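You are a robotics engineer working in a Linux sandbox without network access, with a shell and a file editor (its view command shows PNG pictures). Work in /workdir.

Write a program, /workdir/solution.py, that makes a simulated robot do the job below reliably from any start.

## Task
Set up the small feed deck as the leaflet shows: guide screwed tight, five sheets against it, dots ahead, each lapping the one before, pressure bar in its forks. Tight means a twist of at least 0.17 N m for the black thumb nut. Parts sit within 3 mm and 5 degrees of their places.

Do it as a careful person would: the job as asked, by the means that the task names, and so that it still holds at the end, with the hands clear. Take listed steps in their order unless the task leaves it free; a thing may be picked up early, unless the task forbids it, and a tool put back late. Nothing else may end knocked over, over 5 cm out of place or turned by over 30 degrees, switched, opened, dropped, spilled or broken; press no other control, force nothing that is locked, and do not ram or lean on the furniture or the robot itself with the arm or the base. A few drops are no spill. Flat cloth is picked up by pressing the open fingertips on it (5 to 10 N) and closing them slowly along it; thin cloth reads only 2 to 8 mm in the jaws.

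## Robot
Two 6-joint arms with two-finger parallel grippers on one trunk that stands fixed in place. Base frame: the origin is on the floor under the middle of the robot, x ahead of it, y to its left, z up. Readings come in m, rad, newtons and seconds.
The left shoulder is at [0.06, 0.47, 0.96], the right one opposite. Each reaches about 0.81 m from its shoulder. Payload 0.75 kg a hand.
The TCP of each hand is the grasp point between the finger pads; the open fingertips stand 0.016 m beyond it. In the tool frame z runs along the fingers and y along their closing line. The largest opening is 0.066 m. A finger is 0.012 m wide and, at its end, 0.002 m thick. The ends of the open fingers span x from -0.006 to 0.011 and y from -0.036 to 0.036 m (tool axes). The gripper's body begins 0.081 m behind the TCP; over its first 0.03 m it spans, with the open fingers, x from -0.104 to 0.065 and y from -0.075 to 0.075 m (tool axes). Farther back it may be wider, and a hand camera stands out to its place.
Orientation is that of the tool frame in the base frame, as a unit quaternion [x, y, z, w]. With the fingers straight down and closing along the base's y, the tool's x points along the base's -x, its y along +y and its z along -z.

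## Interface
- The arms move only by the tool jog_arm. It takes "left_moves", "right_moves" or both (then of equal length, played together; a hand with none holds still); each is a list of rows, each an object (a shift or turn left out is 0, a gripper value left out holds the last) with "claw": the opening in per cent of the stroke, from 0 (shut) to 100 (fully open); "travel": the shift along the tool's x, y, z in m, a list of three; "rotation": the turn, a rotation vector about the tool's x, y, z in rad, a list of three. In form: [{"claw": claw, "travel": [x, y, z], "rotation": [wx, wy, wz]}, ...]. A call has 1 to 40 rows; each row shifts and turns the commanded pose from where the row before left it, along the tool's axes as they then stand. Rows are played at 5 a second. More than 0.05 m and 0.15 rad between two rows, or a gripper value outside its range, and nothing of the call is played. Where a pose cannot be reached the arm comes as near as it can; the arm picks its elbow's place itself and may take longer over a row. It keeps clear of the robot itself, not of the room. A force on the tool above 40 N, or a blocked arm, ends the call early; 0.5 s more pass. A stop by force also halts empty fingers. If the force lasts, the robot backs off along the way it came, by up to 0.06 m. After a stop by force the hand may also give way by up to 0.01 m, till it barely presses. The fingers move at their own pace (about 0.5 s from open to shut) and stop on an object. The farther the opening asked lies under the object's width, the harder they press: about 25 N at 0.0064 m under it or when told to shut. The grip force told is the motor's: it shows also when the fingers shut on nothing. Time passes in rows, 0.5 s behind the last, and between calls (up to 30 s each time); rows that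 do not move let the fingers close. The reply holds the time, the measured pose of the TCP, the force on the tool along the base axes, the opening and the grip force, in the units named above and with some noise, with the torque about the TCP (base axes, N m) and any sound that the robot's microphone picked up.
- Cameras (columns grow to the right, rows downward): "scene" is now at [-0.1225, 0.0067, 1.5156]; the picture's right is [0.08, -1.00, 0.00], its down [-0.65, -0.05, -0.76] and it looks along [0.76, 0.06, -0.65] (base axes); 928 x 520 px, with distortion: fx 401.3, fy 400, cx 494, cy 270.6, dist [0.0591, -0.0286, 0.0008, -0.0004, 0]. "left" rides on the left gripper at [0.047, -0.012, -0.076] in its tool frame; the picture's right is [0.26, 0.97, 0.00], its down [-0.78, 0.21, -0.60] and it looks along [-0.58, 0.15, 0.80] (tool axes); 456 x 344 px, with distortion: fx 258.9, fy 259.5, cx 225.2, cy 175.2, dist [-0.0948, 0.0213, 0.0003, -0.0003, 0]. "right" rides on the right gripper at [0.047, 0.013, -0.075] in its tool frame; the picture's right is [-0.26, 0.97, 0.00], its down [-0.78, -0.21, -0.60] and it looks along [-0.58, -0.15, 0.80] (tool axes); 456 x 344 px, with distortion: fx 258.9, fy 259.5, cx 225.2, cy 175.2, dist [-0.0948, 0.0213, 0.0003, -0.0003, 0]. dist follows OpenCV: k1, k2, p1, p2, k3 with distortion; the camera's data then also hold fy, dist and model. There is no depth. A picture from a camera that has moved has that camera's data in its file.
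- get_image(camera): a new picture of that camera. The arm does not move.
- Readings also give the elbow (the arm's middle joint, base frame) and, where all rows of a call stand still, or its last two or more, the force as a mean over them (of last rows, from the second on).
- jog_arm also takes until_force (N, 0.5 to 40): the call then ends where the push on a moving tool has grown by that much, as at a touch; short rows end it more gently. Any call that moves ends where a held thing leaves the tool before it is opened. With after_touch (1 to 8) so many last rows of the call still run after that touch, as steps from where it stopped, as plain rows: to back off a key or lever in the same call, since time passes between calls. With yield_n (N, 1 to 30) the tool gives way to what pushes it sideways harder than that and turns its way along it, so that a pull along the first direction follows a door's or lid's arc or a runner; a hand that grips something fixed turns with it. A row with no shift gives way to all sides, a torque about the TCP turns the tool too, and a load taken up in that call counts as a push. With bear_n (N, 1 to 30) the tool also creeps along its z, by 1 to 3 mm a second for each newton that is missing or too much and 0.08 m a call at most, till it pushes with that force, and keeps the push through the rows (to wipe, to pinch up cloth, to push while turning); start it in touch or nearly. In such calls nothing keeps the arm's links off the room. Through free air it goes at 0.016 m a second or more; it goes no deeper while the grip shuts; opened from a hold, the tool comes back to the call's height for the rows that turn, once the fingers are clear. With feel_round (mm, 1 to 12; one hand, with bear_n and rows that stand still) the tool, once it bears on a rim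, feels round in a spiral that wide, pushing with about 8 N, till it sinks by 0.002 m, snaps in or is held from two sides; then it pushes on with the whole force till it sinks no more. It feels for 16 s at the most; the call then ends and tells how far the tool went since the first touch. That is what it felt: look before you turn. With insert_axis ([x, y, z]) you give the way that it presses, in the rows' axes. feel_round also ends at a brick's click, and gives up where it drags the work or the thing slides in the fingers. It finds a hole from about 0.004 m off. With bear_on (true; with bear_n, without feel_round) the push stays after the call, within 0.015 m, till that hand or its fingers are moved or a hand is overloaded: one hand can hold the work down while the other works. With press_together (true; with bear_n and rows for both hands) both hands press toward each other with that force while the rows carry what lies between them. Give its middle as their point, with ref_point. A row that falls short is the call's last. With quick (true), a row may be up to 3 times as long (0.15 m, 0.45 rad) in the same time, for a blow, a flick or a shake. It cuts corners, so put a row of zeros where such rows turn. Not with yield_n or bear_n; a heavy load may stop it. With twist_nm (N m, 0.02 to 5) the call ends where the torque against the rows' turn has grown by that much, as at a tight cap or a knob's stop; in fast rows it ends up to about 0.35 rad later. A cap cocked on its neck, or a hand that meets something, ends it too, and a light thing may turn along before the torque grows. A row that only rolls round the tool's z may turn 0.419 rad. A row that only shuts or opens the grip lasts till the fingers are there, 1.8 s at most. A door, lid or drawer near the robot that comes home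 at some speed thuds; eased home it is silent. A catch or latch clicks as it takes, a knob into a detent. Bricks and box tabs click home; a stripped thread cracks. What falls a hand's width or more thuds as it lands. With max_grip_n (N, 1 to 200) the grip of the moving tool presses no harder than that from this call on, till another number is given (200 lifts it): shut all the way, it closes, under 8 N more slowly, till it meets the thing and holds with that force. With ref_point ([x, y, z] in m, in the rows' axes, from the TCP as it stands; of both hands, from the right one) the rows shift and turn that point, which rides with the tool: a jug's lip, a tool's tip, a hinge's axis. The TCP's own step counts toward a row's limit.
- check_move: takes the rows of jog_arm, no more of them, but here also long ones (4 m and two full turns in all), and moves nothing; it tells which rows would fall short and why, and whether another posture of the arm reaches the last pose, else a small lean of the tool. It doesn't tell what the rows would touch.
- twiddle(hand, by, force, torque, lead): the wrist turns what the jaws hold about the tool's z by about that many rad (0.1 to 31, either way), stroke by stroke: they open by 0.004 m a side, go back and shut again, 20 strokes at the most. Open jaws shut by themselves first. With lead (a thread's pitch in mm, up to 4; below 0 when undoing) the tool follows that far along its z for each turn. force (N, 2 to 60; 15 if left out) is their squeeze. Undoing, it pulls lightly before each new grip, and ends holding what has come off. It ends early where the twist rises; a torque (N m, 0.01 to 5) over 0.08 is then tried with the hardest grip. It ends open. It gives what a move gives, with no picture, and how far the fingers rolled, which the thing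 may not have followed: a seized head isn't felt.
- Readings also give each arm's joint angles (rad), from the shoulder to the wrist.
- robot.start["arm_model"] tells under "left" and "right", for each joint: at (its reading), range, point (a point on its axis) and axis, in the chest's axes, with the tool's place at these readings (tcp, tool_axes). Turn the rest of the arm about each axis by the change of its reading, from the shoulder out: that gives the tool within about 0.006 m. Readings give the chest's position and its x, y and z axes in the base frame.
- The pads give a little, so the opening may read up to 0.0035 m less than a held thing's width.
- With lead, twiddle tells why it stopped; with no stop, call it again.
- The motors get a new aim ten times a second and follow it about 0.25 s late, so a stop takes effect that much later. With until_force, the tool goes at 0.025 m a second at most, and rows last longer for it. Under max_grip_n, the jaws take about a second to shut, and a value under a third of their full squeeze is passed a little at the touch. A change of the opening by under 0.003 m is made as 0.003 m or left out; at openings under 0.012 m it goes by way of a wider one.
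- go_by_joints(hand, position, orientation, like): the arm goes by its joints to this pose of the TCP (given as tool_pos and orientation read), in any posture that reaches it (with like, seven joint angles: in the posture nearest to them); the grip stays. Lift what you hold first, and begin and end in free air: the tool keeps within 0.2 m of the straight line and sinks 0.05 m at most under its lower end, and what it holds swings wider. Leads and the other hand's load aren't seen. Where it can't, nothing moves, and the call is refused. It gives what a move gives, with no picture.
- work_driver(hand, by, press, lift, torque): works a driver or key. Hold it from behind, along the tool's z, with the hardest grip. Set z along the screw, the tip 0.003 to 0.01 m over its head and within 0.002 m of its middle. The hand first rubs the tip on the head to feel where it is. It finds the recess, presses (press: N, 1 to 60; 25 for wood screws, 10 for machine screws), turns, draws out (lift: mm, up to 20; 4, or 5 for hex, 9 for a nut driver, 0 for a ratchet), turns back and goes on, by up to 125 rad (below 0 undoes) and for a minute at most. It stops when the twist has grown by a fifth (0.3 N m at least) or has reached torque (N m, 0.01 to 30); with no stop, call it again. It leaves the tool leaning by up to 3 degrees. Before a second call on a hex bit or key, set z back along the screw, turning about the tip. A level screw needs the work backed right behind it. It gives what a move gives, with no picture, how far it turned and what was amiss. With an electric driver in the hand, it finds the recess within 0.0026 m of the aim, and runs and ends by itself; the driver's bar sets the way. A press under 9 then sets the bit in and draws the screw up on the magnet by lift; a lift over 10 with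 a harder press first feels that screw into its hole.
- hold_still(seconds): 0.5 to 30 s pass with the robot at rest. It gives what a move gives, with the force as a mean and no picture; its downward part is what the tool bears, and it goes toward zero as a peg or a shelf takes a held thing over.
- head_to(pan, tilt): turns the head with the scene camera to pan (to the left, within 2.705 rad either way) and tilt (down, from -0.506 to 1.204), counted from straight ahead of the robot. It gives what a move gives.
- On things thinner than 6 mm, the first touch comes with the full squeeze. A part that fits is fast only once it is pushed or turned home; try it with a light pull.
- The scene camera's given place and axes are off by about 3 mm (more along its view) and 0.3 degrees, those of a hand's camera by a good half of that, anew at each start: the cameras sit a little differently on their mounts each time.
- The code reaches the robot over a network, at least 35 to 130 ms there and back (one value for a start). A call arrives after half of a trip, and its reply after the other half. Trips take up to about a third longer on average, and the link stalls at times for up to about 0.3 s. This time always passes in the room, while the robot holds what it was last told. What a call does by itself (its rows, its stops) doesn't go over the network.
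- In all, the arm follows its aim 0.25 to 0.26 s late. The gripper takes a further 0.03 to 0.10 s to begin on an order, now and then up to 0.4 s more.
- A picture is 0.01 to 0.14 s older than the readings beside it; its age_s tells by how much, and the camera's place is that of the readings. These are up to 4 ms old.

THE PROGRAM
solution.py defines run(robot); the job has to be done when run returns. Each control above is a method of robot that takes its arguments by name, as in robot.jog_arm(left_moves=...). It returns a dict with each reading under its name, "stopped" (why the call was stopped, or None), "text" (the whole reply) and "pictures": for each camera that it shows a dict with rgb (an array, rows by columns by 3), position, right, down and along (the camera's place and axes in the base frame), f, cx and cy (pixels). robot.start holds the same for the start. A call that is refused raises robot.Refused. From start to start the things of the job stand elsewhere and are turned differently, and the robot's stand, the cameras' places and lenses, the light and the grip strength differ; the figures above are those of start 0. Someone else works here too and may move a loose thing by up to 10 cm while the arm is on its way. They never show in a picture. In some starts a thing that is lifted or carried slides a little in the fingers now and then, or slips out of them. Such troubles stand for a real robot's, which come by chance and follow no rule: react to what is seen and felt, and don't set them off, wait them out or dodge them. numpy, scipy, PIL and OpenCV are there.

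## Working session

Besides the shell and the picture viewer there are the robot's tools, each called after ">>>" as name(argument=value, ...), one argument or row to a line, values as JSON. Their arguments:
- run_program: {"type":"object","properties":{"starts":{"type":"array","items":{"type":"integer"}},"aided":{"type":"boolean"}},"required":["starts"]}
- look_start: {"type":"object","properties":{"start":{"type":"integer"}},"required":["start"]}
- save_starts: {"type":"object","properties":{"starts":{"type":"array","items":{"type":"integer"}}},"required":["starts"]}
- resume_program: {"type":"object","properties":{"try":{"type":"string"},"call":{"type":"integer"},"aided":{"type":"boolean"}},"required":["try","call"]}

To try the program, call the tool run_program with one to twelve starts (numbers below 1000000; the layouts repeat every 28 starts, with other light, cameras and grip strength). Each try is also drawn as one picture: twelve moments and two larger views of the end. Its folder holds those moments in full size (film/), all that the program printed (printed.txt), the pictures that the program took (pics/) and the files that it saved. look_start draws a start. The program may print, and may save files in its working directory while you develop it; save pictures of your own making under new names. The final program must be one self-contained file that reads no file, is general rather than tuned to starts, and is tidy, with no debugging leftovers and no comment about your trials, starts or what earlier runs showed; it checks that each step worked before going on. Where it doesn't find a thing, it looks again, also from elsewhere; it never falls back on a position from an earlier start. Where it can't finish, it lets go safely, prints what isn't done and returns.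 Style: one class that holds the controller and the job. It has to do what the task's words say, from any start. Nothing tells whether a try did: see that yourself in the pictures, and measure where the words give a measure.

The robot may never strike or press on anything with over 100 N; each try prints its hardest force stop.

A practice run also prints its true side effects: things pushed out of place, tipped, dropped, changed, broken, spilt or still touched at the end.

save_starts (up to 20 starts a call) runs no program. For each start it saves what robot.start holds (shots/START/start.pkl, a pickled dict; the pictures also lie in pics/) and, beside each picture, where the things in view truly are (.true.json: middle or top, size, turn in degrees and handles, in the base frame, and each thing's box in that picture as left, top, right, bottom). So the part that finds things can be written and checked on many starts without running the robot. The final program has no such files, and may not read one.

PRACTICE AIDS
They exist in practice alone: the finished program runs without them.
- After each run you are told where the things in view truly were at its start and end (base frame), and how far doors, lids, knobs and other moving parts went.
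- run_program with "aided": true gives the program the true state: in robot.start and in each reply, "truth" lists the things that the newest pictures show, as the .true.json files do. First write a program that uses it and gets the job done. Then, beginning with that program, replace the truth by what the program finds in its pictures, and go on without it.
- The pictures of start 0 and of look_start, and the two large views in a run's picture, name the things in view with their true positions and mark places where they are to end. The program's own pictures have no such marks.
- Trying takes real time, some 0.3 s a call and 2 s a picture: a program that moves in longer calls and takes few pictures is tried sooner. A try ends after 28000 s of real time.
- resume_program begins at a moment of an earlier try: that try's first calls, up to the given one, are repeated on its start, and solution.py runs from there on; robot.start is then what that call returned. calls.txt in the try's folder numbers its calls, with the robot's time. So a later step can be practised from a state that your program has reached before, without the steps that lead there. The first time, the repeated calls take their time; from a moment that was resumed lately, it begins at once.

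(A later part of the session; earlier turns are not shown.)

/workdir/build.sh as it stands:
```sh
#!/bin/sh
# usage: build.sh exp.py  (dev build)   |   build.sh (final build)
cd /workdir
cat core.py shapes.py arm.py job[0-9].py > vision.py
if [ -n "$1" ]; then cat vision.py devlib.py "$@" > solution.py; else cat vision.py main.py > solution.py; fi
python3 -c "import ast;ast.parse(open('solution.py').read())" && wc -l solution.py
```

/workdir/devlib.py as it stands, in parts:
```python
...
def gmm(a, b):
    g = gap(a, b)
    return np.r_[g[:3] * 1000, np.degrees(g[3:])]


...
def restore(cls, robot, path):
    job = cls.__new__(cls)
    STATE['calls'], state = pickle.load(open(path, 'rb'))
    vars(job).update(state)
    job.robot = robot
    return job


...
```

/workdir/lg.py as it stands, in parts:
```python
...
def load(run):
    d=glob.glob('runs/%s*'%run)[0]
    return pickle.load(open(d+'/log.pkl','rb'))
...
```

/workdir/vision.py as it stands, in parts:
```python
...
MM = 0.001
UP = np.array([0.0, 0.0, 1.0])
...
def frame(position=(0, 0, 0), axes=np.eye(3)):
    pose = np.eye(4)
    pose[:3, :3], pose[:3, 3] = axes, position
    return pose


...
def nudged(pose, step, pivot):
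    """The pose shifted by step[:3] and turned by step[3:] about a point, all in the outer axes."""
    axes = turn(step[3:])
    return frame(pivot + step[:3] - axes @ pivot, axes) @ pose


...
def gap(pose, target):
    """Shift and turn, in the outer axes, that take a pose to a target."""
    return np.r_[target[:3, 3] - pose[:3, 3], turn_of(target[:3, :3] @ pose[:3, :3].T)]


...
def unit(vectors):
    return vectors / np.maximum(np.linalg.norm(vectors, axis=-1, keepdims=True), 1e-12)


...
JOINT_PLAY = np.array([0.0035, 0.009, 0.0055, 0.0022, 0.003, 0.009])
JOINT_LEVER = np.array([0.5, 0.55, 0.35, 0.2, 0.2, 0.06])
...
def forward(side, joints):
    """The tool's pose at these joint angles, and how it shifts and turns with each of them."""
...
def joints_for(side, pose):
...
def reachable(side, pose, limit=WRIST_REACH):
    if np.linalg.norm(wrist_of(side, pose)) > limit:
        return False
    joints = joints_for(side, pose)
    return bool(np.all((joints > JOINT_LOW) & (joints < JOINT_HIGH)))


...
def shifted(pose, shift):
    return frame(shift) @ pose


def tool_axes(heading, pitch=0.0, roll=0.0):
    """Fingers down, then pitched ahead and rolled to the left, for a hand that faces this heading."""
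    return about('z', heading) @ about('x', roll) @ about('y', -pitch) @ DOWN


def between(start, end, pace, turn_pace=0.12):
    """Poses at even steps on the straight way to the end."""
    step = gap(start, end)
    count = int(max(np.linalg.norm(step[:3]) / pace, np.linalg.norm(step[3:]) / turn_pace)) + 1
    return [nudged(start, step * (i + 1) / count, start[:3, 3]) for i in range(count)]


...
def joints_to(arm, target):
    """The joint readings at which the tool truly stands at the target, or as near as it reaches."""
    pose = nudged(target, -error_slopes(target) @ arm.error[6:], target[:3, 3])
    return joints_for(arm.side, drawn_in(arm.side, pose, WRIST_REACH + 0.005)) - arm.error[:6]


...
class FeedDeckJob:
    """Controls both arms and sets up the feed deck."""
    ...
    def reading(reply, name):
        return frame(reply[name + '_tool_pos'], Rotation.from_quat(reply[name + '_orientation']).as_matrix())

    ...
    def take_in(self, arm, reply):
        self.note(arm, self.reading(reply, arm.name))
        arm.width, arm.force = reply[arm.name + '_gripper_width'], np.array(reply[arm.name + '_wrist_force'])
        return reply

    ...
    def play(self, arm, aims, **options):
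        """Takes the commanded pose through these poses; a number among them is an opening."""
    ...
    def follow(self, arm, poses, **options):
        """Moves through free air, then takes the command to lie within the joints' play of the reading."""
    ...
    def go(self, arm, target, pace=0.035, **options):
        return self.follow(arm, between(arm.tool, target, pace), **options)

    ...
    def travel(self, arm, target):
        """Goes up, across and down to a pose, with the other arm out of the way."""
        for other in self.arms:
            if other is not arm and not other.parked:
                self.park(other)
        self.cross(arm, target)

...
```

```bash
cd /workdir && cat runs/011_start10/printed.txt | cut -c1-200 | head -18
```

```text
[ 1.01  0.6   1.47 -0.01  1.02  0.54]
rz  [-0.8  0.6  0.3 -0.2 -0.2  0. ] [-0.234, 0.972, 0.015, 0.023] [-1.  3. -1.  0. -4. -2.] [ 0.02 -0.06 -0.06]
rz  [-0.8  0.6  0.3 -0.2 -0.2  0. ] [-0.234, 0.972, 0.015, 0.023] [-1.  3. -1.  0. -6.  0.] [-0.16  0.1  -0.12]
rz  [-0.9  0.3  0.4 -0.2 -0.2  0.5] [-0.23, 0.973, 0.015, 0.023] [-1.  3. -1.  0. -6.  5.] [ 0.   -0.27 -0.09]
rz  [-1.  -0.3  0.5 -0.  -0.3  0.6] [-0.229, 0.973, 0.014, 0.024] [-2.  3. -1.  0. -4.  7.] [ 0.07 -0.75 -0.04]
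rz  [-1.  -0.6  0.6 -0.1 -0.1  0.6] [-0.229, 0.973, 0.014, 0.023] [-2.  3. -1.  2. -4.  7.] [-0.1  -0.6  -0.05]
rz  [-0.8 -0.8  0.7 -0.1 -0.1  1.1] [-0.225, 0.974, 0.014, 0.023] [-2.  3. -1.  2. -4. 14.] [-0.1  -0.49 -0.1 ]
rz  [-0.8 -0.9  0.8 -0.1 -0.1  1.1] [-0.225, 0.974, 0.014, 0.023] [-2.  3.  0.  2. -4. 14.] [-0.04 -0.62 -0.08]
rz  [-0.6 -1.   0.9 -0.1 -0.   1.6] [-0.22, 0.975, 0.014, 0.022] [-2.  3.  0.  2. -4. 24.] [-0.07 -0.01 -0.07]
rz  [-0.6 -1.   0.9 -0.1 -0.   1.6] [-0.22, 0.975, 0.014, 0.022] [-2.  3.  0.  2. -4. 24.] [-0.07 -0.08 -0.11]
rz  [ 1.4 -2.5  3.7 -0.1  0.2  2. ] [-0.217, 0.976, 0.014, 0.02] [ -4.   3.  11.   5. -11.  26.] [-0.06 -0.93 -0.08]
rz  [ 1.5 -2.6  3.9 -0.1  0.2  2. ] [-0.217, 0.976, 0.014, 0.02] [ -6.   3.  11.   7. -13.  26.] [-0.08 -0.88 -0.09]
rz  [ 1.6 -2.7  3.9 -0.2  0.3  2.7] [-0.211, 0.977, 0.015, 0.019] [ -6.   3.  13.   7. -13.  37.] [ 0.06 -0.45 -0.1 ]
rz  [ 1.5 -2.8  3.8 -0.2  0.1  2.6] [-0.212, 0.977, 0.015, 0.02] [ -6.   3.  13.   7. -13.  37.] [ 0.05 -0.52 -0.04]
rz  [ 1.5 -2.8  3.8 -0.2  0.1  2.6] [-0.212, 0.977, 0.015, 0.02] [ -6.   3.  13.   5. -13.  37.] [ 0.08 -0.39 -0.05]
rz  [ 1.4 -2.8  3.8 -0.2  0.1  3.3] [-0.206, 0.978, 0.015, 0.02] [ -6.   3.  13.   5. -13.  47.] [ 0.05  0.24 -0.07]
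rz  [ 1.4 -2.8  3.7 -0.2  0.1  3.3] [-0.206, 0.978, 0.015, 0.02] [ -6.   3.  11.   5. -13.  49.] [ 0.01 -0.16 -0.03]
rz  [ 1.9 -4.   3.4  0.2  0.5  3.9] [-0.201, 0.979, 0.011, 0.018] [-6.  3. 11.  2. -4. 59.] [ 0.12  0.63 -0.02]
```

```bash
cd /workdir && cat > e2.py <<'EOF'


def dev_run(robot):
    job = restore(FeedDeckJob, robot, '/workdir/runs/007_start10/ck_cal.pkl')
    arm = job.arms[1]
    target = job.deck @ frame([-0.05, 0.05, 0.1], tool_axes(0.5, 0.2))
    job.travel(arm, target)
    p0 = arm.read
    q0 = joints_for(1, arm.read)
    rng = np.random.default_rng(0)
    back = np.array([0.02, -0.035, 0.03, 0.015, 0.02, 0.04])
    for n in (1, 2, 8):
        res = []
        for i in range(8):
            d = rng.uniform(-1, 1, 6) * [0.002, 0.002, 0.003, 0.005, 0.005, 0.005]
            job.play(arm, [forward(1, q0 + d + back)[0]])
            r = job.play(arm, [forward(1, q0 + d + back * (1 - (k + 1) / n))[0] for k in range(n)])
            res.append(np.r_[(joints_for(1, arm.read) - q0 - d) * 1000, gmm(forward(1, q0 + d)[0], arm.read)])
            print(n, np.round(res[-1], 1))
        print('sd', np.std(res, 0))
EOF
./build.sh e2.py
```

```text
897 solution.py
```

>>> resume_program(
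  try="runs/007_start10",
  call=29,
)

```text
start 10: the program ran to its end; ended at 102 s after 49 calls; force stops 0; side effects: none; picture: runs/012_start10/film.png
truly, at the start (base frame, m): small feed deck middle [0.377, -0.1, 0.774], turned -90.0 degrees; aluminium guide middle [0.372, -0.295, 0.746], turned -90.0 degrees; small tag sheet middle [0.312, 0.09, 0.746], turned 2.0 degrees; small tag sheet middle [0.312, 0.174, 0.746], turned -1.0 degrees; small tag sheet middle [0.312, 0.258, 0.746], turned 1.0 degrees; small tag sheet middle [0.492, 0.148, 0.746], turned -2.0 degrees; small tag sheet middle [0.492, 0.232, 0.746], turned 1.0 degrees; pressure bar middle [0.402, -0.449, 0.758], turned 0.0 degrees; black thumb nut middle [0.233, -0.258, 0.743], turned 98.0 degrees; black thumb nut middle [0.512, -0.304, 0.743], turned -109.0 degrees; feed deck board middle [0.482, -0.1, 0.742], turned -90.0 degrees
truly, at the end (base frame, m): small feed deck middle [0.377, -0.1, 0.774], turned -90.0 degrees; aluminium guide middle [0.372, -0.295, 0.746], turned -90.0 degrees; small tag sheet middle [0.312, 0.09, 0.746], turned 2.0 degrees; small tag sheet middle [0.312, 0.174, 0.746], turned -1.0 degrees; small tag sheet middle [0.312, 0.258, 0.746], turned 1.0 degrees; small tag sheet middle [0.492, 0.148, 0.746], turned -2.0 degrees; small tag sheet middle [0.492, 0.232, 0.746], turned 1.0 degrees; pressure bar middle [0.402, -0.449, 0.758], turned 0.0 degrees; black thumb nut middle [0.233, -0.258, 0.743], turned 98.0 degrees; feed deck board middle [0.482, -0.1, 0.742], turned -90.0 degrees; feed deck leaflet middle [0.658, -0.1, 0.869], turned -90.0 degrees
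1 [ 4.2 -4.3 15.8  1.8 -3.2  7.  -4.3 -2.5 -2.3 -0.3  0.4 -0.2]
1 [  1.5 -11.2  22.    3.1  -1.1  -0.6  -4.2  -4.6  -0.7  -0.4   0.4   0. ]
1 [  2.9  -9.7  28.5   1.9 -10.1   8.   -5.1  -4.9  -3.1  -0.3   0.4  -0.3]
1 [ 8.4 -7.6 23.8 -1.7 -5.3 12.3 -6.6 -3.3 -2.9 -0.5  0.3 -0.1]
1 [  1.8 -15.1  31.6   3.3  -2.3   5.4  -5.8  -6.8  -1.5  -0.6   0.6  -0.3]
1 [ -2.3 -12.7  26.2   5.2  -5.7  -4.9  -3.2  -5.7  -1.1  -0.3   0.4   0. ]
1 [ 0.8 -8.7 20.9  4.8 -2.8  1.6 -4.  -4.3 -1.6 -0.3  0.5 -0.2]
1 [  3.7 -10.3  19.   -0.    0.1   9.7  -4.3  -3.6  -0.3  -0.4   0.3  -0.3]
sd [2.9  3.06 4.82 2.18 3.   5.35 1.02 1.29 0.92 0.1  0.09 0.13]
2 [ 5.  -8.1 18.7  4.2 -1.5  5.7 -5.4 -2.8 -1.3 -0.3  0.5 -0.2]
2 [ 3.2 -9.6 15.8  3.8  3.9  5.6 -4.5 -3.3  0.1 -0.4  0.5 -0.3]
2 [  6.3 -10.7  20.4   0.7  -0.4  14.3  -5.7  -3.2  -0.5  -0.3   0.4  -0.5]
2 [ 4.  -2.8 13.   5.1  0.8  3.  -4.6 -2.3 -2.4 -0.4  0.6 -0.1]
2 [ 5.6 -4.7 14.   1.5  1.   4.7 -4.9 -2.3 -1.7 -0.4  0.4  0. ]
2 [ 4.6 -6.4 13.2  0.8  5.   8.  -4.5 -2.9 -0.7 -0.5  0.4 -0.2]
2 [ 3.1 -2.4 10.3  1.6 -0.4  3.8 -3.2 -1.8 -1.7 -0.3  0.3 -0.1]
2 [ 7.  -6.2 15.1  2.  -0.7  7.8 -5.5 -1.8 -1.2 -0.3  0.4 -0.1]
sd [1.31 2.8  3.02 1.56 2.17 3.31 0.73 0.55 0.72 0.07 0.07 0.14]
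8 [ 4.9 -2.  10.3  5.4  3.2  3.9 -4.8 -1.8 -2.1 -0.4  0.6 -0.1]
8 [ 5.3  0.4  4.9  2.1  7.1  7.4 -4.  -1.2 -1.8 -0.5  0.5 -0.2]
8 [ 5.  -7.7 16.2  0.6 -6.3  7.  -4.  -1.6 -0.6 -0.   0.1 -0.1]
8 [ 7.1 -0.4  7.7  2.   2.9 10.5 -4.9 -0.8 -2.1 -0.4  0.4 -0.3]
8 [ 6.8 -3.4 13.4  1.4 -1.1 12.5 -5.1 -1.6 -2.1 -0.3  0.4 -0.4]
8 [ 2.8 -7.5 19.2  1.2 -3.1  5.1 -4.  -3.6 -1.7 -0.3  0.3 -0.2]
8 [ 4.7 -5.1 15.2  3.1 -3.3  8.1 -4.5 -2.  -1.8 -0.2  0.4 -0.3]
8 [ 4.8 -6.1 19.7  1.5 -7.9  7.9 -4.7 -2.5 -2.4 -0.2  0.3 -0.2]
sd [1.24 2.93 4.98 1.4  4.78 2.56 0.4  0.81 0.49 0.14 0.12 0.08]
calls 78 pictures 0 cpu 0 t 102
```

```bash
cd /workdir && cat > e2.py <<'EOF'


def dev_run(robot):
    job = restore(FeedDeckJob, robot, '/workdir/runs/007_start10/ck_cal.pkl')
    arm = job.arms[1]
    rng = np.random.default_rng(0)
    for mode in 'ABCD':
        out = []
        for t in range(5):
            target = job.deck @ frame([[-0.05, 0.05, 0.09], [0.05, 0.08, 0.09], [0.1, -0.03, 0.09], [0, -0.2, 0.09], [0.1, 0.05, 0.09]][t], tool_axes([0.5, 0.9, 1.57, 0, 0.8][t], [0.2, 0.1, 0.3, 0, 0.6][t]))
            job.travel(arm, shifted(target, 0.03 * UP))
            job.go(arm, target, 0.01)
            row = []
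            for i in range(9):
                e = gap(arm.tool, target)
                row.append((np.hypot(*e[:2]) * 1000, e[2] * 1000, np.degrees(np.linalg.norm(e[3:]))))
                J = forward(1, joints_for(1, arm.read))[1]
                if mode == 'A':
                    job.play(arm, [shifted(arm.aim, 0.8 * e[:3])])
                elif mode == 'B':
                    dq = np.linalg.solve(J, e)
                    job.play(arm, [forward(1, joints_for(1, arm.aim) + 0.9 * dq)[0]])
                elif mode in 'CD':
                    # least effort: position and yaw count, tilt little; joints that are loaded the right way are cheap
                    q, a = joints_for(1, arm.read), joints_for(1, arm.aim)
                    W = np.diag([1, 1, 0.7, 0.02, 0.02, 0.08])
                    R = np.diag(JOINT_PLAY * JOINT_LEVER) * 30
                    dq = np.linalg.solve(J.T @ W @ W @ J + R @ R * 0.3, J.T @ W @ W @ e)
                    lead = np.clip(a - q, -JOINT_PLAY, JOINT_PLAY)
                    big = np.abs(dq) * JOINT_LEVER > (0.4 if mode == 'C' else 0.8) * MM
                    new = np.where(big, np.sign(dq) * JOINT_PLAY * (0.8 if mode == 'C' else 0.5) - lead, 0)
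                    new = np.where(new * dq > 0, new, 0)
                    job.play(arm, [forward(1, a + new + 0.8 * dq)[0]])
            job.follow(arm, [shifted(target, 0.03 * UP)])
            row = np.array(row)
            print(mode, 'xy', np.round(row[:, 0], 1), 'z', np.round(row[:, 1], 1), 'rot', np.round(row[[0, 4, 8], 2], 1))
EOF
./build.sh e2.py
```

```text
913 solution.py
```

>>> resume_program(
  try="runs/007_start10",
  call=29,
)

```text
start 10: the program ran to its end; ended at 286 s after 240 calls; force stops 0; side effects: none; picture: runs/013_start10/film.png
truly, at the start (base frame, m): small feed deck middle [0.377, -0.1, 0.774], turned -90.0 degrees; aluminium guide middle [0.372, -0.295, 0.746], turned -90.0 degrees; small tag sheet middle [0.312, 0.09, 0.746], turned 2.0 degrees; small tag sheet middle [0.312, 0.174, 0.746], turned -1.0 degrees; small tag sheet middle [0.312, 0.258, 0.746], turned 1.0 degrees; small tag sheet middle [0.492, 0.148, 0.746], turned -2.0 degrees; small tag sheet middle [0.492, 0.232, 0.746], turned 1.0 degrees; pressure bar middle [0.402, -0.449, 0.758], turned 0.0 degrees; black thumb nut middle [0.233, -0.258, 0.743], turned 98.0 degrees; black thumb nut middle [0.512, -0.304, 0.743], turned -109.0 degrees; feed deck board middle [0.482, -0.1, 0.742], turned -90.0 degrees
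truly, at the end (base frame, m): small feed deck middle [0.377, -0.1, 0.774], turned -90.0 degrees; aluminium guide middle [0.372, -0.295, 0.746], turned -90.0 degrees; small tag sheet middle [0.312, 0.09, 0.746], turned 2.0 degrees; small tag sheet middle [0.312, 0.174, 0.746], turned -1.0 degrees; small tag sheet middle [0.312, 0.258, 0.746], turned 1.0 degrees; small tag sheet middle [0.492, 0.148, 0.746], turned -2.0 degrees; small tag sheet middle [0.492, 0.232, 0.746], turned 1.0 degrees; pressure bar middle [0.402, -0.449, 0.758], turned 0.0 degrees; black thumb nut middle [0.233, -0.258, 0.743], turned 98.0 degrees; black thumb nut middle [0.512, -0.304, 0.743], turned -109.0 degrees; feed deck board middle [0.482, -0.1, 0.742], turned -90.0 degrees; feed deck leaflet middle [0.658, -0.1, 0.869], turned -90.0 degrees
A xy [2.3 0.8 2.5 4.6 3.6 0.9 0.9 2.4 1.7] z [ 0.2  2.1  5.2  5.7  2.5 -1.8 -2.  -2.4 -0.4] rot [0.2 1.3 0.9]
A xy [4.6 1.1 3.  1.9 0.6 1.2 2.5 0.5 0.4] z [-3.6  7.   7.5  1.9 -3.6 -3.8 -2.4  2.2  2.7] rot [0.4 0.8 0.5]
A xy [1.4 1.1 1.  1.5 3.4 1.  0.8 0.9 1.3] z [-5.4  0.6  0.8  4.   3.9  0.1 -1.6 -1.7 -1.8] rot [0.9 0.8 0.9]
A xy [2.8 3.5 1.8 0.4 1.  1.1 1.4 1.5 0.9] z [ 1.5  3.2  0.7 -0.7  0.3  0.3  0.3  0.4  1.5] rot [0.6 1.1 1.1]
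A xy [1.4 1.4 1.5 2.4 3.5 2.7 1.2 1.  1.5] z [-0.2  0.3  1.8  3.7  4.5  1.5 -1.2 -1.2 -1.4] rot [0.3 0.7 0.6]
B xy [1.1 3.5 1.4 0.7 0.3 1.1 1.2 0.9 1.2] z [1.4 4.  2.5 2.2 2.  1.9 1.7 0.6 0.3] rot [0.5 0.2 0.3]
B xy [1.6 1.3 0.6 1.2 0.8 2.7 0.7 1.3 0.7] z [-1.4  3.9  4.3  4.4  5.   5.2 -2.5 -2.5 -2.6] rot [0.4 0.4 0.2]
B xy [2.7 1.  1.8 2.8 2.7 2.3 1.1 1.8 3. ] z [-5.8 -0.1  2.4  1.8  0.6  0.7  1.7  3.5  3.6] rot [0.8 0.3 0.9]
B xy [1.5 0.9 0.7 1.6 1.7 1.1 0.6 0.9 2. ] z [-0.8  0.6  0.7  0.8  0.7  0.2  0.2  0.2  0. ] rot [0.4 0.5 0.4]
B xy [2.7 1.1 0.2 2.3 1.6 2.4 1.8 0.8 2.4] z [-3.   0.7  1.5  3.5  3.5  3.6  2.8  1.5  0.9] rot [0.5 0.7 0.4]
C xy [2.2 1.4 1.4 2.4 1.1 1.6 1.1 0.9 1. ] z [-1.6  0.2  1.7  0.9 -1.  -1.1 -0.6  0.5  0.5] rot [0.6 0.2 0.2]
C xy [4.7 0.6 0.9 1.1 1.6 0.7 0.7 1.8 3. ] z [-3.1  1.8  2.5  2.6  2.7 -0.4 -0.6  2.9  3.4] rot [0.5 0.9 1.2]
C xy [1.3 1.1 1.  1.8 1.3 1.1 1.1 1.4 1.7] z [-4.5  0.3  0.7  1.5  0.5  0.5  0.1  0.4  0.7] rot [0.8 0.4 0.7]
C xy [1.5 2.1 0.3 1.  1.1 0.3 0.7 0.6 0.6] z [ 0.5  0.9  0.6  0.5  0.1 -0.4 -0.1 -0.1 -0.1] rot [0.7 0.4 0.1]
C xy [0.8 0.2 1.8 1.7 0.6 0.9 0.6 0.8 2.2] z [ 1.2  2.8  3.9  3.2  1.8  1.5  0.8 -0.5 -1.6] rot [0.6 0.6 0.2]
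D xy [1.7 0.9 0.9 2.2 2.3 0.2 0.5 0.9 1.1] z [-4.9 -0.6  1.1  2.1  1.7  0.3 -0.  -0.1 -0.2] rot [0.7 0.8 0.2]
D xy [2.7 0.7 1.8 1.4 0.5 0.5 0.8 1.  1.4] z [-1.8  1.9  2.3  0.6  0.  -0.1 -0.1 -0.2 -0.1] rot [0.5 0.3 0.3]
D xy [0.3 0.4 2.2 0.9 1.8 0.8 1.  1.1 0.3] z [-1.6  2.2  2.5  0.6  0.5  0.7  0.7  0.7  0. ] rot [0.9 0.5 0.5]
D xy [2.8 1.8 1.4 2.4 0.8 0.9 0.9 1.7 0.9] z [ 0.6  1.   0.9  1.3 -0.1 -0.1 -0.8 -0.  -0.1] rot [0.3 0.6 0.4]
D xy [2.3 0.5 0.4 1.1 1.  1.4 1.8 1.  1. ] z [2.7 2.  1.9 2.  2.  1.9 1.4 0.4 0.1] rot [1.1 0.6 0.5]
calls 269 pictures 0 cpu 1 t 286
```

```bash
cd /workdir && cat runs/013_start10/printed.txt | cut -c1-200 | head -5
```

```text
A xy [2.3 0.8 2.5 4.6 3.6 0.9 0.9 2.4 1.7] z [ 0.2  2.1  5.2  5.7  2.5 -1.8 -2.  -2.4 -0.4] rot [0.2 1.3 0.9]
A xy [4.6 1.1 3.  1.9 0.6 1.2 2.5 0.5 0.4] z [-3.6  7.   7.5  1.9 -3.6 -3.8 -2.4  2.2  2.7] rot [0.4 0.8 0.5]
A xy [1.4 1.1 1.  1.5 3.4 1.  0.8 0.9 1.3] z [-5.4  0.6  0.8  4.   3.9  0.1 -1.6 -1.7 -1.8] rot [0.9 0.8 0.9]
A xy [2.8 3.5 1.8 0.4 1.  1.1 1.4 1.5 0.9] z [ 1.5  3.2  0.7 -0.7  0.3  0.3  0.3  0.4  1.5] rot [0.6 1.1 1.1]
A xy [1.4 1.4 1.5 2.4 3.5 2.7 1.2 1.  1.5] z [-0.2  0.3  1.8  3.7  4.5  1.5 -1.2 -1.2 -1.4] rot [0.3 0.7 0.6]
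```

```bash
cd /workdir && cat > e2.py <<'EOF'


def dev_run(robot):
    job = restore(FeedDeckJob, robot, '/workdir/runs/007_start10/ck_cal.pkl')
    arm = job.arms[1]
    for t in range(5):
        target = job.deck @ frame([[-0.05, 0.05, 0.09], [0.05, 0.08, 0.09], [0.1, -0.03, 0.09], [0, -0.2, 0.09], [0.1, 0.05, 0.09]][t], tool_axes([0.5, 0.9, 1.57, 0, 0.8][t], [0.2, 0.1, 0.3, 0, 0.6][t]))
        job.travel(arm, shifted(target, 0.03 * UP))
        job.go(arm, target, 0.01)
        q0 = joints_to(arm, target)
        def show(tag, r):
            job.take_in(arm, r)
            J = forward(1, joints_for(1, arm.read))[1]
            tau = J.T @ np.r_[r['right_wrist_force'], r['right_wrist_torque']]
            print('%-4s %.1f' % (tag, r['time_s']), np.round(gmm(target, arm.tool)[:3], 1), np.round((joints_for(1, arm.read) - q0) * 1000), np.round(tau, 1))
        show('go', robot.last)
        for i in range(2):
            show('hold', robot.hold_still(seconds=0.5))
        show('zero', robot.jog_arm(right_moves=[{'travel': [0, 0, 0]}]))
        show('tiny', robot.jog_arm(right_moves=[{'travel': [0, 0, 0.00002]}]))
        for i in range(3):
            show('.3', robot.jog_arm(right_moves=[{'travel': [0, 0.0003 * (-1) ** i, 0]}]))
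        job.follow(arm, [shifted(target, 0.03 * UP)])
EOF
./build.sh e2.py
```

```text
900 solution.py
```

>>> resume_program(
  try="runs/007_start10",
  call=29,
)

```text
start 10: the program ran to its end; ended at 102 s after 50 calls; force stops 0; side effects: none; picture: runs/014_start10/film.png
truly, at the start (base frame, m): small feed deck middle [0.377, -0.1, 0.774], turned -90.0 degrees; aluminium guide middle [0.372, -0.295, 0.746], turned -90.0 degrees; small tag sheet middle [0.312, 0.09, 0.746], turned 2.0 degrees; small tag sheet middle [0.312, 0.174, 0.746], turned -1.0 degrees; small tag sheet middle [0.312, 0.258, 0.746], turned 1.0 degrees; small tag sheet middle [0.492, 0.148, 0.746], turned -2.0 degrees; small tag sheet middle [0.492, 0.232, 0.746], turned 1.0 degrees; pressure bar middle [0.402, -0.449, 0.758], turned 0.0 degrees; black thumb nut middle [0.233, -0.258, 0.743], turned 98.0 degrees; black thumb nut middle [0.512, -0.304, 0.743], turned -109.0 degrees; feed deck board middle [0.482, -0.1, 0.742], turned -90.0 degrees
truly, at the end (base frame, m): small feed deck middle [0.377, -0.1, 0.774], turned -90.0 degrees; aluminium guide middle [0.372, -0.295, 0.746], turned -90.0 degrees; small tag sheet middle [0.312, 0.09, 0.746], turned 2.0 degrees; small tag sheet middle [0.312, 0.174, 0.746], turned -1.0 degrees; small tag sheet middle [0.312, 0.258, 0.746], turned 1.0 degrees; small tag sheet middle [0.492, 0.148, 0.746], turned -2.0 degrees; small tag sheet middle [0.492, 0.232, 0.746], turned 1.0 degrees; pressure bar middle [0.402, -0.449, 0.758], turned 0.0 degrees; black thumb nut middle [0.233, -0.258, 0.743], turned 98.0 degrees; black thumb nut middle [0.512, -0.304, 0.743], turned -109.0 degrees; feed deck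 board middle [0.482, -0.1, 0.742], turned -90.0 degrees; feed deck leaflet middle [0.658, -0.1, 0.869], turned -90.0 degrees
 [-0. 12. -7. -1. -1.  4.] [ 0.4  1.3  2.7  0.1  1.9 -0.1]
tiny 65.3 [ 0.5  0.1 -5.1] [-0. 13. -7. -1. -0.  4.] [-0.   0.9  2.4 -0.   1.8 -0.1]
.3   66.1 [ 0.5  0.2 -5.1] [-0. 13. -8. -1.  0.  4.] [-0.3  0.9  2.2 -0.1  1.7 -0. ]
.3   66.9 [ 0.4 -0.1 -5.1] [-1. 14. -9. -0.  3.  4.] [-0.3  0.9  2.3 -0.1  1.7 -0. ]
.3   67.7 [ 0.4  0.  -5.1] [ -0.  14. -10.  -0.   3.   4.] [-0.3  1.   2.3 -0.2  1.7 -0.1]
go   72.1 [1.2 1.4 5.3] [ -0.  -9.  -1.   4.  -1. -17.] [ 0.1 -0.9 -0.5  0.1 -0.   0. ]
hold 73.2 [1.1 1.3 4.9] [ -1.  -9.   0.   7.  -2. -16.] [-0.1 -1.3 -0.8  0.2 -0.   0. ]
hold 74.2 [1.1 1.1 4.9] [ -0.  -8.  -1.   4.  -0. -13.] [ 0.2 -0.7 -0.4  0.2  0.   0.1]
zero 75.0 [1.  1.  4.7] [ -0.  -8.  -0.   4.  -1. -14.] [ 0.2 -0.8 -0.3  0.2  0.1  0. ]
tiny 75.8 [1.  1.  4.5] [ -0.  -8.   0.   4.  -1. -14.] [ 0.3 -1.  -0.5  0.2  0.1  0.1]
.3   76.6 [0.8 0.9 4.3] [ -0.  -8.   2.   4.  -2. -14.] [ 0.5 -0.9 -0.6  0.3 -0.1  0. ]
.3   77.4 [0.7 0.9 4.2] [ -0.  -9.   2.   4.  -3. -14.] [ 0.7 -1.2 -0.7  0.3  0.   0. ]
.3   78.2 [0.6 0.8 4. ] [ -1.  -8.   3.   7.  -3. -17.] [-0.1 -0.6 -0.6  0.1 -0.2  0.1]
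go   84.2 [0.2 0.1 1.3] [ 0. -6.  4. -0. -4.  4.] [-0.1 -0.7 -0.5 -0.  -0.  -0. ]
hold 85.3 [ 0.2 -0.1  1. ] [-0. -5.  4. -0. -5.  3.] [ 0.3 -0.9 -0.9  0.2 -0.2 -0. ]
hold 86.3 [-0.  -0.2  0.8] [-0. -5.  5. -0. -6.  3.] [ 0.2 -0.5 -0.5  0.1 -0.1 -0.1]
zero 87.1 [-0.2 -0.5  0.7] [-1. -5.  5.  1. -5.  1.] [ 0.4 -0.3 -0.2  0.2  0.1 -0. ]
tiny 87.9 [-0.2 -0.5  0.6] [-1. -5.  5.  1. -5.  1.] [-0.1 -0.9 -0.8 -0.  -0.1 -0. ]
.3   88.7 [-0.3 -0.6 -0.3] [-2. -3.  6.  1. -8.  1.] [ 0.1 -0.6 -0.3  0.   0.1 -0. ]
.3   89.5 [-0.4 -0.6 -0.5] [-1. -3.  7.  1. -9.  1.] [-0.1 -0.7  0.   0.   0.3  0. ]
.3   90.3 [-0.4 -0.7 -0.5] [-2. -3.  7.  1. -9.  1.] [ 0.3 -0.4 -0.   0.1  0.2  0. ]
go   95.1 [-1.2  1.1 -0.7] [ 3.  2. -3. -3.  4. -1.] [ 0.9 -1.  -0.3  0.1  0.1  0. ]
hold 96.2 [-1.3  0.7 -2.6] [ 3.  6. -4. -5.  7.  1.] [ 0.5 -1.5 -0.3  0.1  0.1  0. ]
hold 97.2 [-1.2  0.6 -2.8] [ 3.  6. -4. -5.  6.  1.] [ 0.2 -0.9  0.3  0.   0.4  0. ]
zero 98.0 [-1.2  0.6 -2.9] [ 3.  6. -4. -5.  6.  1.] [ 0.3 -0.6  0.6  0.1  0.5  0. ]
tiny 98.8 [-1.1  0.6 -2.9] [ 3.  6. -5. -4.  6.  0.] [ 0.5 -0.5  0.2  0.1  0.3  0. ]
.3   99.6 [-1.1  0.5 -3. ] [ 2.  6. -4. -4.  6. -0.] [ 0.2 -1.1 -0.5  0.1 -0.1  0. ]
.3   100.4 [-1.1  0.4 -3.1] [ 2.  6. -4. -4.  6. -1.] [ 0.2 -0.9 -0.2  0.1  0.1  0. ]
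.3   101.2 [-1.2  0.4 -3.3] [ 2.  7. -3. -4.  5. -0.] [ 0.3 -1.  -0.6  0.1 -0.1  0.1]
calls 79 pictures 0 cpu 0 t 102
```

```bash
cd /workdir && cat runs/014_start10/printed.txt | cut -c1-200 | head -14
```

```text
go   51.4 [-0.4  2.3 -0.2] [  2.   6. -11.   4.   6.  -2.] [ 0.3 -1.5 -1.1  0.  -0.2 -0. ]
hold 52.5 [-0.5  1.9 -1.2] [  2.   7. -10.   2.   5.  -1.] [-0.  -0.9 -0.3 -0.   0.1 -0. ]
hold 53.5 [-0.5  1.7 -1.4] [ 2.  7. -9.  2.  4. -1.] [ 0.1 -0.7 -0.2 -0.   0.1 -0. ]
zero 54.3 [-0.5  1.6 -1.5] [ 2.  7. -8.  2.  4. -1.] [ 0.3 -0.4 -0.2  0.1  0.   0. ]
tiny 55.1 [-0.5  1.5 -1.7] [ 2.  7. -7.  2.  3. -1.] [ 0.2 -1.  -0.6  0.  -0.  -0. ]
.3   55.9 [-0.2  1.5 -1.8] [  1.   9. -10.   4.   5.  -3.] [ 0.3 -0.8 -0.2  0.   0.2 -0. ]
.3   56.7 [-0.1  1.5 -1.9] [ 1.  8. -8.  2.  3. -2.] [ 0.2 -0.4 -0.4  0.1 -0.1 -0. ]
.3   57.5 [ 0.1  1.7 -2.1] [-0.  8. -7.  6. -1. -3.] [ 0.  -0.3 -0.1  0.   0.1 -0. ]
go   61.6 [ 1.  -1.  -4.6] [-3. 11. -6.  2.  1.  3.] [-0.6  1.8  2.9 -0.2  1.9 -0. ]
hold 62.7 [ 0.5 -0.3 -5.1] [-1. 13. -9. -0.  2.  4.] [-0.3  0.8  2.3 -0.1  1.8 -0.1]
hold 63.7 [ 0.5 -0.1 -5.1] [-0. 12. -6. -1. -1.  3.] [ 0.   0.9  2.2 -0.   1.7 -0. ]
zero 64.5 [ 0.5 -0.  -5.1] [-0. 12. -7. -1. -1.  4.] [ 0.4  1.3  2.7  0.1  1.9 -0.1]
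tiny 65.3 [ 0.5  0.1 -5.1] [-0. 13. -7. -1. -0.  4.] [-0.   0.9  2.4 -0.   1.8 -0.1]
.3   66.1 [ 0.5  0.2 -5.1] [-0. 13. -8. -1.  0.  4.] [-0.3  0.9  2.2 -0.1  1.7 -0. ]
```

```bash
cd /workdir && cat > e2.py <<'EOF'


def dev_run(robot):
    job = restore(FeedDeckJob, robot, '/workdir/runs/007_start10/ck_cal.pkl')
    arm = job.arms[1]
    rng = np.random.default_rng(1)
    rec = []
    def keep(kind, r):
        job.take_in(arm, r)
        rec.append((kind, arm.aim.copy(), {k: v for k, v in r.items() if k not in ('pictures', 'truth', 'text')}))
    for t in range(14):
        while True:
            target = job.deck @ frame([rng.uniform(-0.1, 0.12), rng.uniform(-0.3, 0.1), 0.15], tool_axes(rng.uniform(0, 1.5), rng.uniform(0, 0.6)))
            if reachable(1, target, 0.585):
                break
        keep('big', job.play(arm, between(arm.aim, target, 0.035)))
        keep('hold', robot.hold_still(seconds=0.5))
        for size in (0.025, 0.012, 0.004, 0.004, 0.004):
            d = unit(rng.normal(size=3)) * size
            keep('mid', job.play(arm, between(arm.aim, shifted(arm.aim, d), 0.01)))
            keep('hold', robot.hold_still(seconds=0.5))
    pickle.dump(rec, open('rec.pkl', 'wb'))
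EOF
./build.sh e2.py
```

```text
899 solution.py
```

>>> resume_program(
  try="runs/007_start10",
  call=29,
)

```text
start 10: the program ran to its end; ended at 231 s after 168 calls; force stops 0; side effects: none; picture: runs/015_start10/film.png
truly, at the start (base frame, m): small feed deck middle [0.377, -0.1, 0.774], turned -90.0 degrees; aluminium guide middle [0.372, -0.295, 0.746], turned -90.0 degrees; small tag sheet middle [0.312, 0.09, 0.746], turned 2.0 degrees; small tag sheet middle [0.312, 0.174, 0.746], turned -1.0 degrees; small tag sheet middle [0.312, 0.258, 0.746], turned 1.0 degrees; small tag sheet middle [0.492, 0.148, 0.746], turned -2.0 degrees; small tag sheet middle [0.492, 0.232, 0.746], turned 1.0 degrees; pressure bar middle [0.402, -0.449, 0.758], turned 0.0 degrees; black thumb nut middle [0.233, -0.258, 0.743], turned 98.0 degrees; black thumb nut middle [0.512, -0.304, 0.743], turned -109.0 degrees; feed deck board middle [0.482, -0.1, 0.742], turned -90.0 degrees
truly, at the end (base frame, m): small feed deck middle [0.377, -0.1, 0.774], turned -90.0 degrees; aluminium guide middle [0.372, -0.295, 0.746], turned -90.0 degrees; small tag sheet middle [0.312, 0.09, 0.746], turned 2.0 degrees; small tag sheet middle [0.312, 0.174, 0.746], turned -1.0 degrees; small tag sheet middle [0.312, 0.258, 0.746], turned 1.0 degrees; small tag sheet middle [0.492, 0.148, 0.746], turned -2.0 degrees; small tag sheet middle [0.492, 0.232, 0.746], turned 1.0 degrees; pressure bar middle [0.402, -0.449, 0.758], turned 0.0 degrees; black thumb nut middle [0.233, -0.258, 0.743], turned 98.0 degrees; black thumb nut middle [0.512, -0.304, 0.743], turned -109.0 degrees; feed deck board middle [0.482, -0.1, 0.742], turned -90.0 degrees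; feed deck leaflet middle [0.658, -0.1, 0.869], turned -90.0 degrees
calls 197 pictures 0 cpu 1 t 231
```

```bash
cd /workdir && cat > a1.py <<'EOF'
from vision import *
import pickle
from scipy.optimize import least_squares
np.set_printoptions(suppress=True,precision=1,linewidth=200)
rec=pickle.load(open('runs/015_start10/rec.pkl','rb'))
A=[r[1] for r in rec]; Rd=[FeedDeckJob.reading(r[2],'right') for r in rec]
Q=np.array([joints_for(1,p) for p in Rd])
T=np.array([forward(1,q)[1].T@np.r_[r[2].get('right_mean force',r[2]['right_wrist_force']),r[2]['right_wrist_torque']] for q,r in zip(Q,rec)])
def lead(x): return np.array([joints_for(1,nudged(a,x,np.array([0.4,-0.2,0.9]))) for a in A])-Q
x=least_squares(lambda x:(lead(x)[1::2]/JOINT_PLAY).ravel(),np.zeros(6)).x
print(x*1000)
L=lead(x)*1000
for i in range(1,72,2): print(rec[i-1][0],L[i],'moved',(Q[i]-Q[i-2])*1000 if i>1 else '','late',np.round((Q[i]-Q[i-1])*1000).astype(int),T[i])
for j in range(6):
    k=np.polyfit(T[1::2,j],L[1::2,j],1); print(j,k,np.std(L[1::2,j]),np.std(L[1::2,j]-np.polyval(k,T[1::2,j])))
EOF
python3 a1.py
```

```text
[-0.7  3.2  4.4 10.4 -5.  -0.2]
big [ -7.6 -12.3  -2.2  -2.8  -0.6   3.4] moved  late [-1  2 -5  1  3 -1] [-0.6  0.1  1.8  0.2  1.3 -0. ]
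mid [ -4.9  -2.6 -13.3   3.3   2.8  -7. ] moved [-28.5  65.4 -81.7   9.9  -1.4 -29.2] late [ 0  0  0 -2 -2  4] [-0.5  0.3  2.   0.2  1.4 -0. ]
mid [ -4.5  -2.1 -13.    2.4   2.8  -3.7] moved [-10.8  25.8 -65.7  21.9  28.  -41.3] late [ 0  1 -1  0  1 -1] [-0.3  0.5  2.2  0.3  1.4  0. ]
mid [ -1.7   0.4 -15.   -0.2   1.3   1. ] moved [-0.7  9.3 -8.2  1.3  1.2 -1.5] late [ 0  0 -1  0  0  0] [-0.4 -0.1  1.4  0.1  1.2  0.1]
mid [ -2.5 -12.5  -3.5   0.6   2.2  -0.7] moved [-0.2 -0.1  1.5 -0.6 -1.4  0.8] late [ 0  0  1  0 -1  0] [ 0.4 -0.3 -1.2 -0.1 -0.8  0. ]
mid [ -3.2 -12.1  -2.4  -3.5   0.6   5.5] moved [-0.9  0.8 10.1 -0.8 -9.8  0.6] late [ 0  1 -3  0  4  1] [ 0.6 -0.7 -1.4 -0.1 -0.8 -0. ]
big [ -1.1 -26.9   4.1  -1.7   0.1   4.3] moved [ -50.7 -331.5  465.7  337.1  -34.7 -421.3] late [0 0 0 4 3 0] [ 0.4  0.3 -1.7  0.  -1.2  0. ]
mid [ -0.5 -25.5   1.1  -0.    1.4   1.8] moved [-42.  -12.9  74.5  -0.8 -67.6 -28.5] late [ 0  0  1  0 -1  0] [ 0.3  0.5 -1.6  0.  -1.1  0. ]
mid [ -1.5 -23.2   0.5   0.5   2.4   0.6] moved [ -5.  -40.5  40.9   1.1  -4.   -5.3] late [ 0 -1  1  0  0  0] [ 0.5  0.3 -1.7  0.1 -1.1  0.1]
mid [  3.6 -11.3 -10.   -3.4   3.6   8.2] moved [-0.7 -0.1 -0.6  2.2 -1.  -2.1] late [ 0  0 -1  0  0  0] [0.1 0.4 0.3 0.1 0.1 0. ]
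mid [  9.8  -6.9 -16.3  -3.6   2.2  14.5] moved [ 0.6  0.9 -6.9 -0.3 10.2 -0.5] late [ 0  0 -1  0  1  0] [-0.1  0.9  1.3 -0.   0.5 -0.1]
mid [  5.    0.  -12.4  -3.1  -0.7  10.9] moved [ 0.2 -0.9  0.7 -1.4 -8.4  1.5] late [0 0 0 0 0 0] [-0.1 -0.1  0.3 -0.   0.3 -0. ]
big [ -2.  -20.1  -3.7  -4.4   8.9   4.6] moved [  -61.6  -162.    228.4   446.6  -144.5 -1225.3] late [-1 -1  1  4 -1 -4] [ 0.2  0.2 -1.7  0.2 -0.9  0. ]
mid [ -2.6 -19.9   1.7   1.1  -0.5   1.7] moved [-43.6 -50.9  75.1  28.  -10.7 -69.9] late [-1 -1  2  4 -1 -5] [ 0.1  0.2 -1.5  0.1 -0.8 -0. ]
mid [-2.2 -0.7  1.9  5.1 -3.4 -1.6] moved [ -3.8  12.7   6.5  13.5 -33.6 -20.2] late [ 0  1  1  0 -1  1] [ 0.2 -1.  -1.   0.1 -0.2  0. ]
mid [  0.9   0.5 -11.2  -1.6  -0.6   7.8] moved [-1.5  6.5 -2.7  2.4  4.5 -3.1] late [ 0  0 -1  0  0  0] [ 0.2  0.1  1.5 -0.   0.8 -0. ]
mid [ 5.   0.9 -8.9  1.6 -3.7  6.1] moved [ 7.1  3.5 -0.5 -6.9 -4.6 14.5] late [ 0  1 -1  0  0  0] [-0.3  0.   1.2 -0.2  0.7 -0. ]
mid [-4.6 -5.1 -9.5  3.9  2.7 -4. ] moved [-0.6 -0.4  0.1  0.2  2.4 -0.5] late [0 0 0 0 0 0] [0.3 0.3 0.8 0.1 0.3 0. ]
big [ 0.5 -9.1 -3.  -1.7 -3.6  3.3] moved [-286.5  431.9 -777.7 -264.   655.3  785.3] late [ 0  3 -5 -1  4  3] [-0.   0.5  2.1 -0.   1.4 -0.1]
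mid [-2.6 -5.5  7.5 -1.7 -6.9 -5.5] moved [-30.4   4.6  41.3   0.7 -56.5 -25.1] late [-1  0  1  0 -2 -1] [ 0.1 -1.1 -0.8  0.1 -0.1  0.1]
mid [ -5.3 -15.3   5.3  -0.1  -3.7  -8.8] moved [-19.8  -1.    3.1  -1.3   6.8 -19.3] late [ 0 -1  2  0 -1  0] [ 0.  -0.  -0.5  0.1 -0.4  0.1]
mid [ -5.7 -17.    3.7  -0.7  -2.4  -9.1] moved [-7.8 -0.   2.5  0.7 -0.6 -8.1] late [ 0  0  1  0 -1  0] [ 0.  -0.4 -1.7  0.1 -1.2  0.1]
mid [-3.4 -6.3 -6.  -0.6 -3.5 -6.7] moved [-7.1  0.1 -1.3 -0.   1.2 -7.1] late [ 0 -1  1 -1 -2  0] [0.2 0.3 1.5 0.1 1.  0. ]
mid [-4.1 -3.  -5.2  0.1 -5.6 -7.7] moved [ -0.3   1.2 -19.4  -0.7  16.3   0.1] late [ 0  0 -1  0  1  0] [0.1 0.5 2.1 0.1 1.3 0.1]
big [  1.5  -8.9  -1.9   3.3 -11.4  -4.8] moved [ 182.9  127.4 -208.8  278.8 -211.2 -855.6] late [ 0  3 -6  5  4 -4] [ 0.5  0.5  2.3 -0.1  1.6  0.1]
mid [ -4.3  -2.7 -11.7   0.9  -3.4  -2.3] moved [ -2.9  57.9 -29.5  10.5 -29.5 -21. ] late [ 0  2 -4  0  2  1] [ 0.5  0.4  2.1 -0.1  1.6  0. ]
mid [  4.4 -19.   -0.1  -5.   -3.1   6.9] moved [11.3  0.1  0.9 -1.9 -2.2 14.6] late [ 0  0 -1  0  0  0] [-0.2  0.5  0.4 -0.1  0.1 -0.1]
mid [  5.  -30.9  10.8  -2.7  -6.    6.2] moved [ 3.4 -0.3  3.6 -3.3 -0.4  4.5] late [0 0 1 0 0 0] [-0.6 -0.2 -1.9  0.  -1.4 -0. ]
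mid [  5.7 -19.3  -6.7  -4.2  -0.4   9. ] moved [ 2.   0.7 -8.7 -2.3  7.1  5.1] late [ 1  0 -5 -1  2  2] [ 0.1  0.9  1.6 -0.2  0.9 -0.1]
mid [  4.7 -26.6  -3.7  -4.   -2.3   9.7] moved [ 0.  -0.6 -1.9 -1.1  8.6  0.5] late [ 0 -1 -1  0 -1  1] [-0.2  1.6  1.5 -0.3  0.6 -0. ]
big [ -1.  -21.7   3.3   9.1   3.   -8.1] moved [ 329.3 -604.   952.4 -661.7 -423.2 1503.2] late [ 1 -2  3 -9  2 10] [-0.1  0.4 -1.5 -0.1 -0.9  0. ]
mid [ -4.6 -18.9  -0.4   9.    4.9  -9.5] moved [-39.4 -65.2   8.9  56.7  40.4 -95.4] late [ 0 -1  1  0  0  0] [ 0.4  0.5 -1.2  0.  -0.9  0. ]
mid [  3.7 -14.  -14.8   3.6   2.8  -4.7] moved [  4.2 -12.6 -17.4  14.8  43.   -7.9] late [ 0  0 -1  0  2  0] [-0.   1.5  1.2  0.1  0.2  0. ]
mid [ -3.7 -11.   -5.6   7.9  -0.9 -13.1] moved [ 2.  -0.1  0.5 -6.2 -9.6  7.2] late [0 0 0 0 0 0] [ 0.3  0.2 -0.9  0.1 -0.5  0.1]
mid [-6.5 -3.3 -8.7  6.7 -2.5 -8. ] moved [ -7.1   0.4  -1.7   5.9  -4.2 -17.4] late [ 0  0  0  0  0 -1] [0.2 0.3 0.4 0.1 0.2 0. ]
mid [ -6.1 -11.4 -12.4   6.7   2.4  -7.2] moved [ -3.7  -0.1  -0.9   7.2   6.6 -11.7] late [ 0  0 -1  0  1 -1] [0.2 1.  0.7 0.1 0.  0. ]
0 [-7.6  0.3] 4.495691839810541 3.9234139341739787
1 [ -6.6 -10.2] 9.497900137576636 8.919728633436696
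2 [-3.7 -4.3] 6.888474553755309 4.464858397086735
3 [ 7.9 -0.4] 4.3835279297578955 4.302251898100615
4 [-0.1 -1.3] 4.113562175774413 4.112527934569306
5 [-94.3   1.6] 6.908017254381461 5.3904024082199165
```

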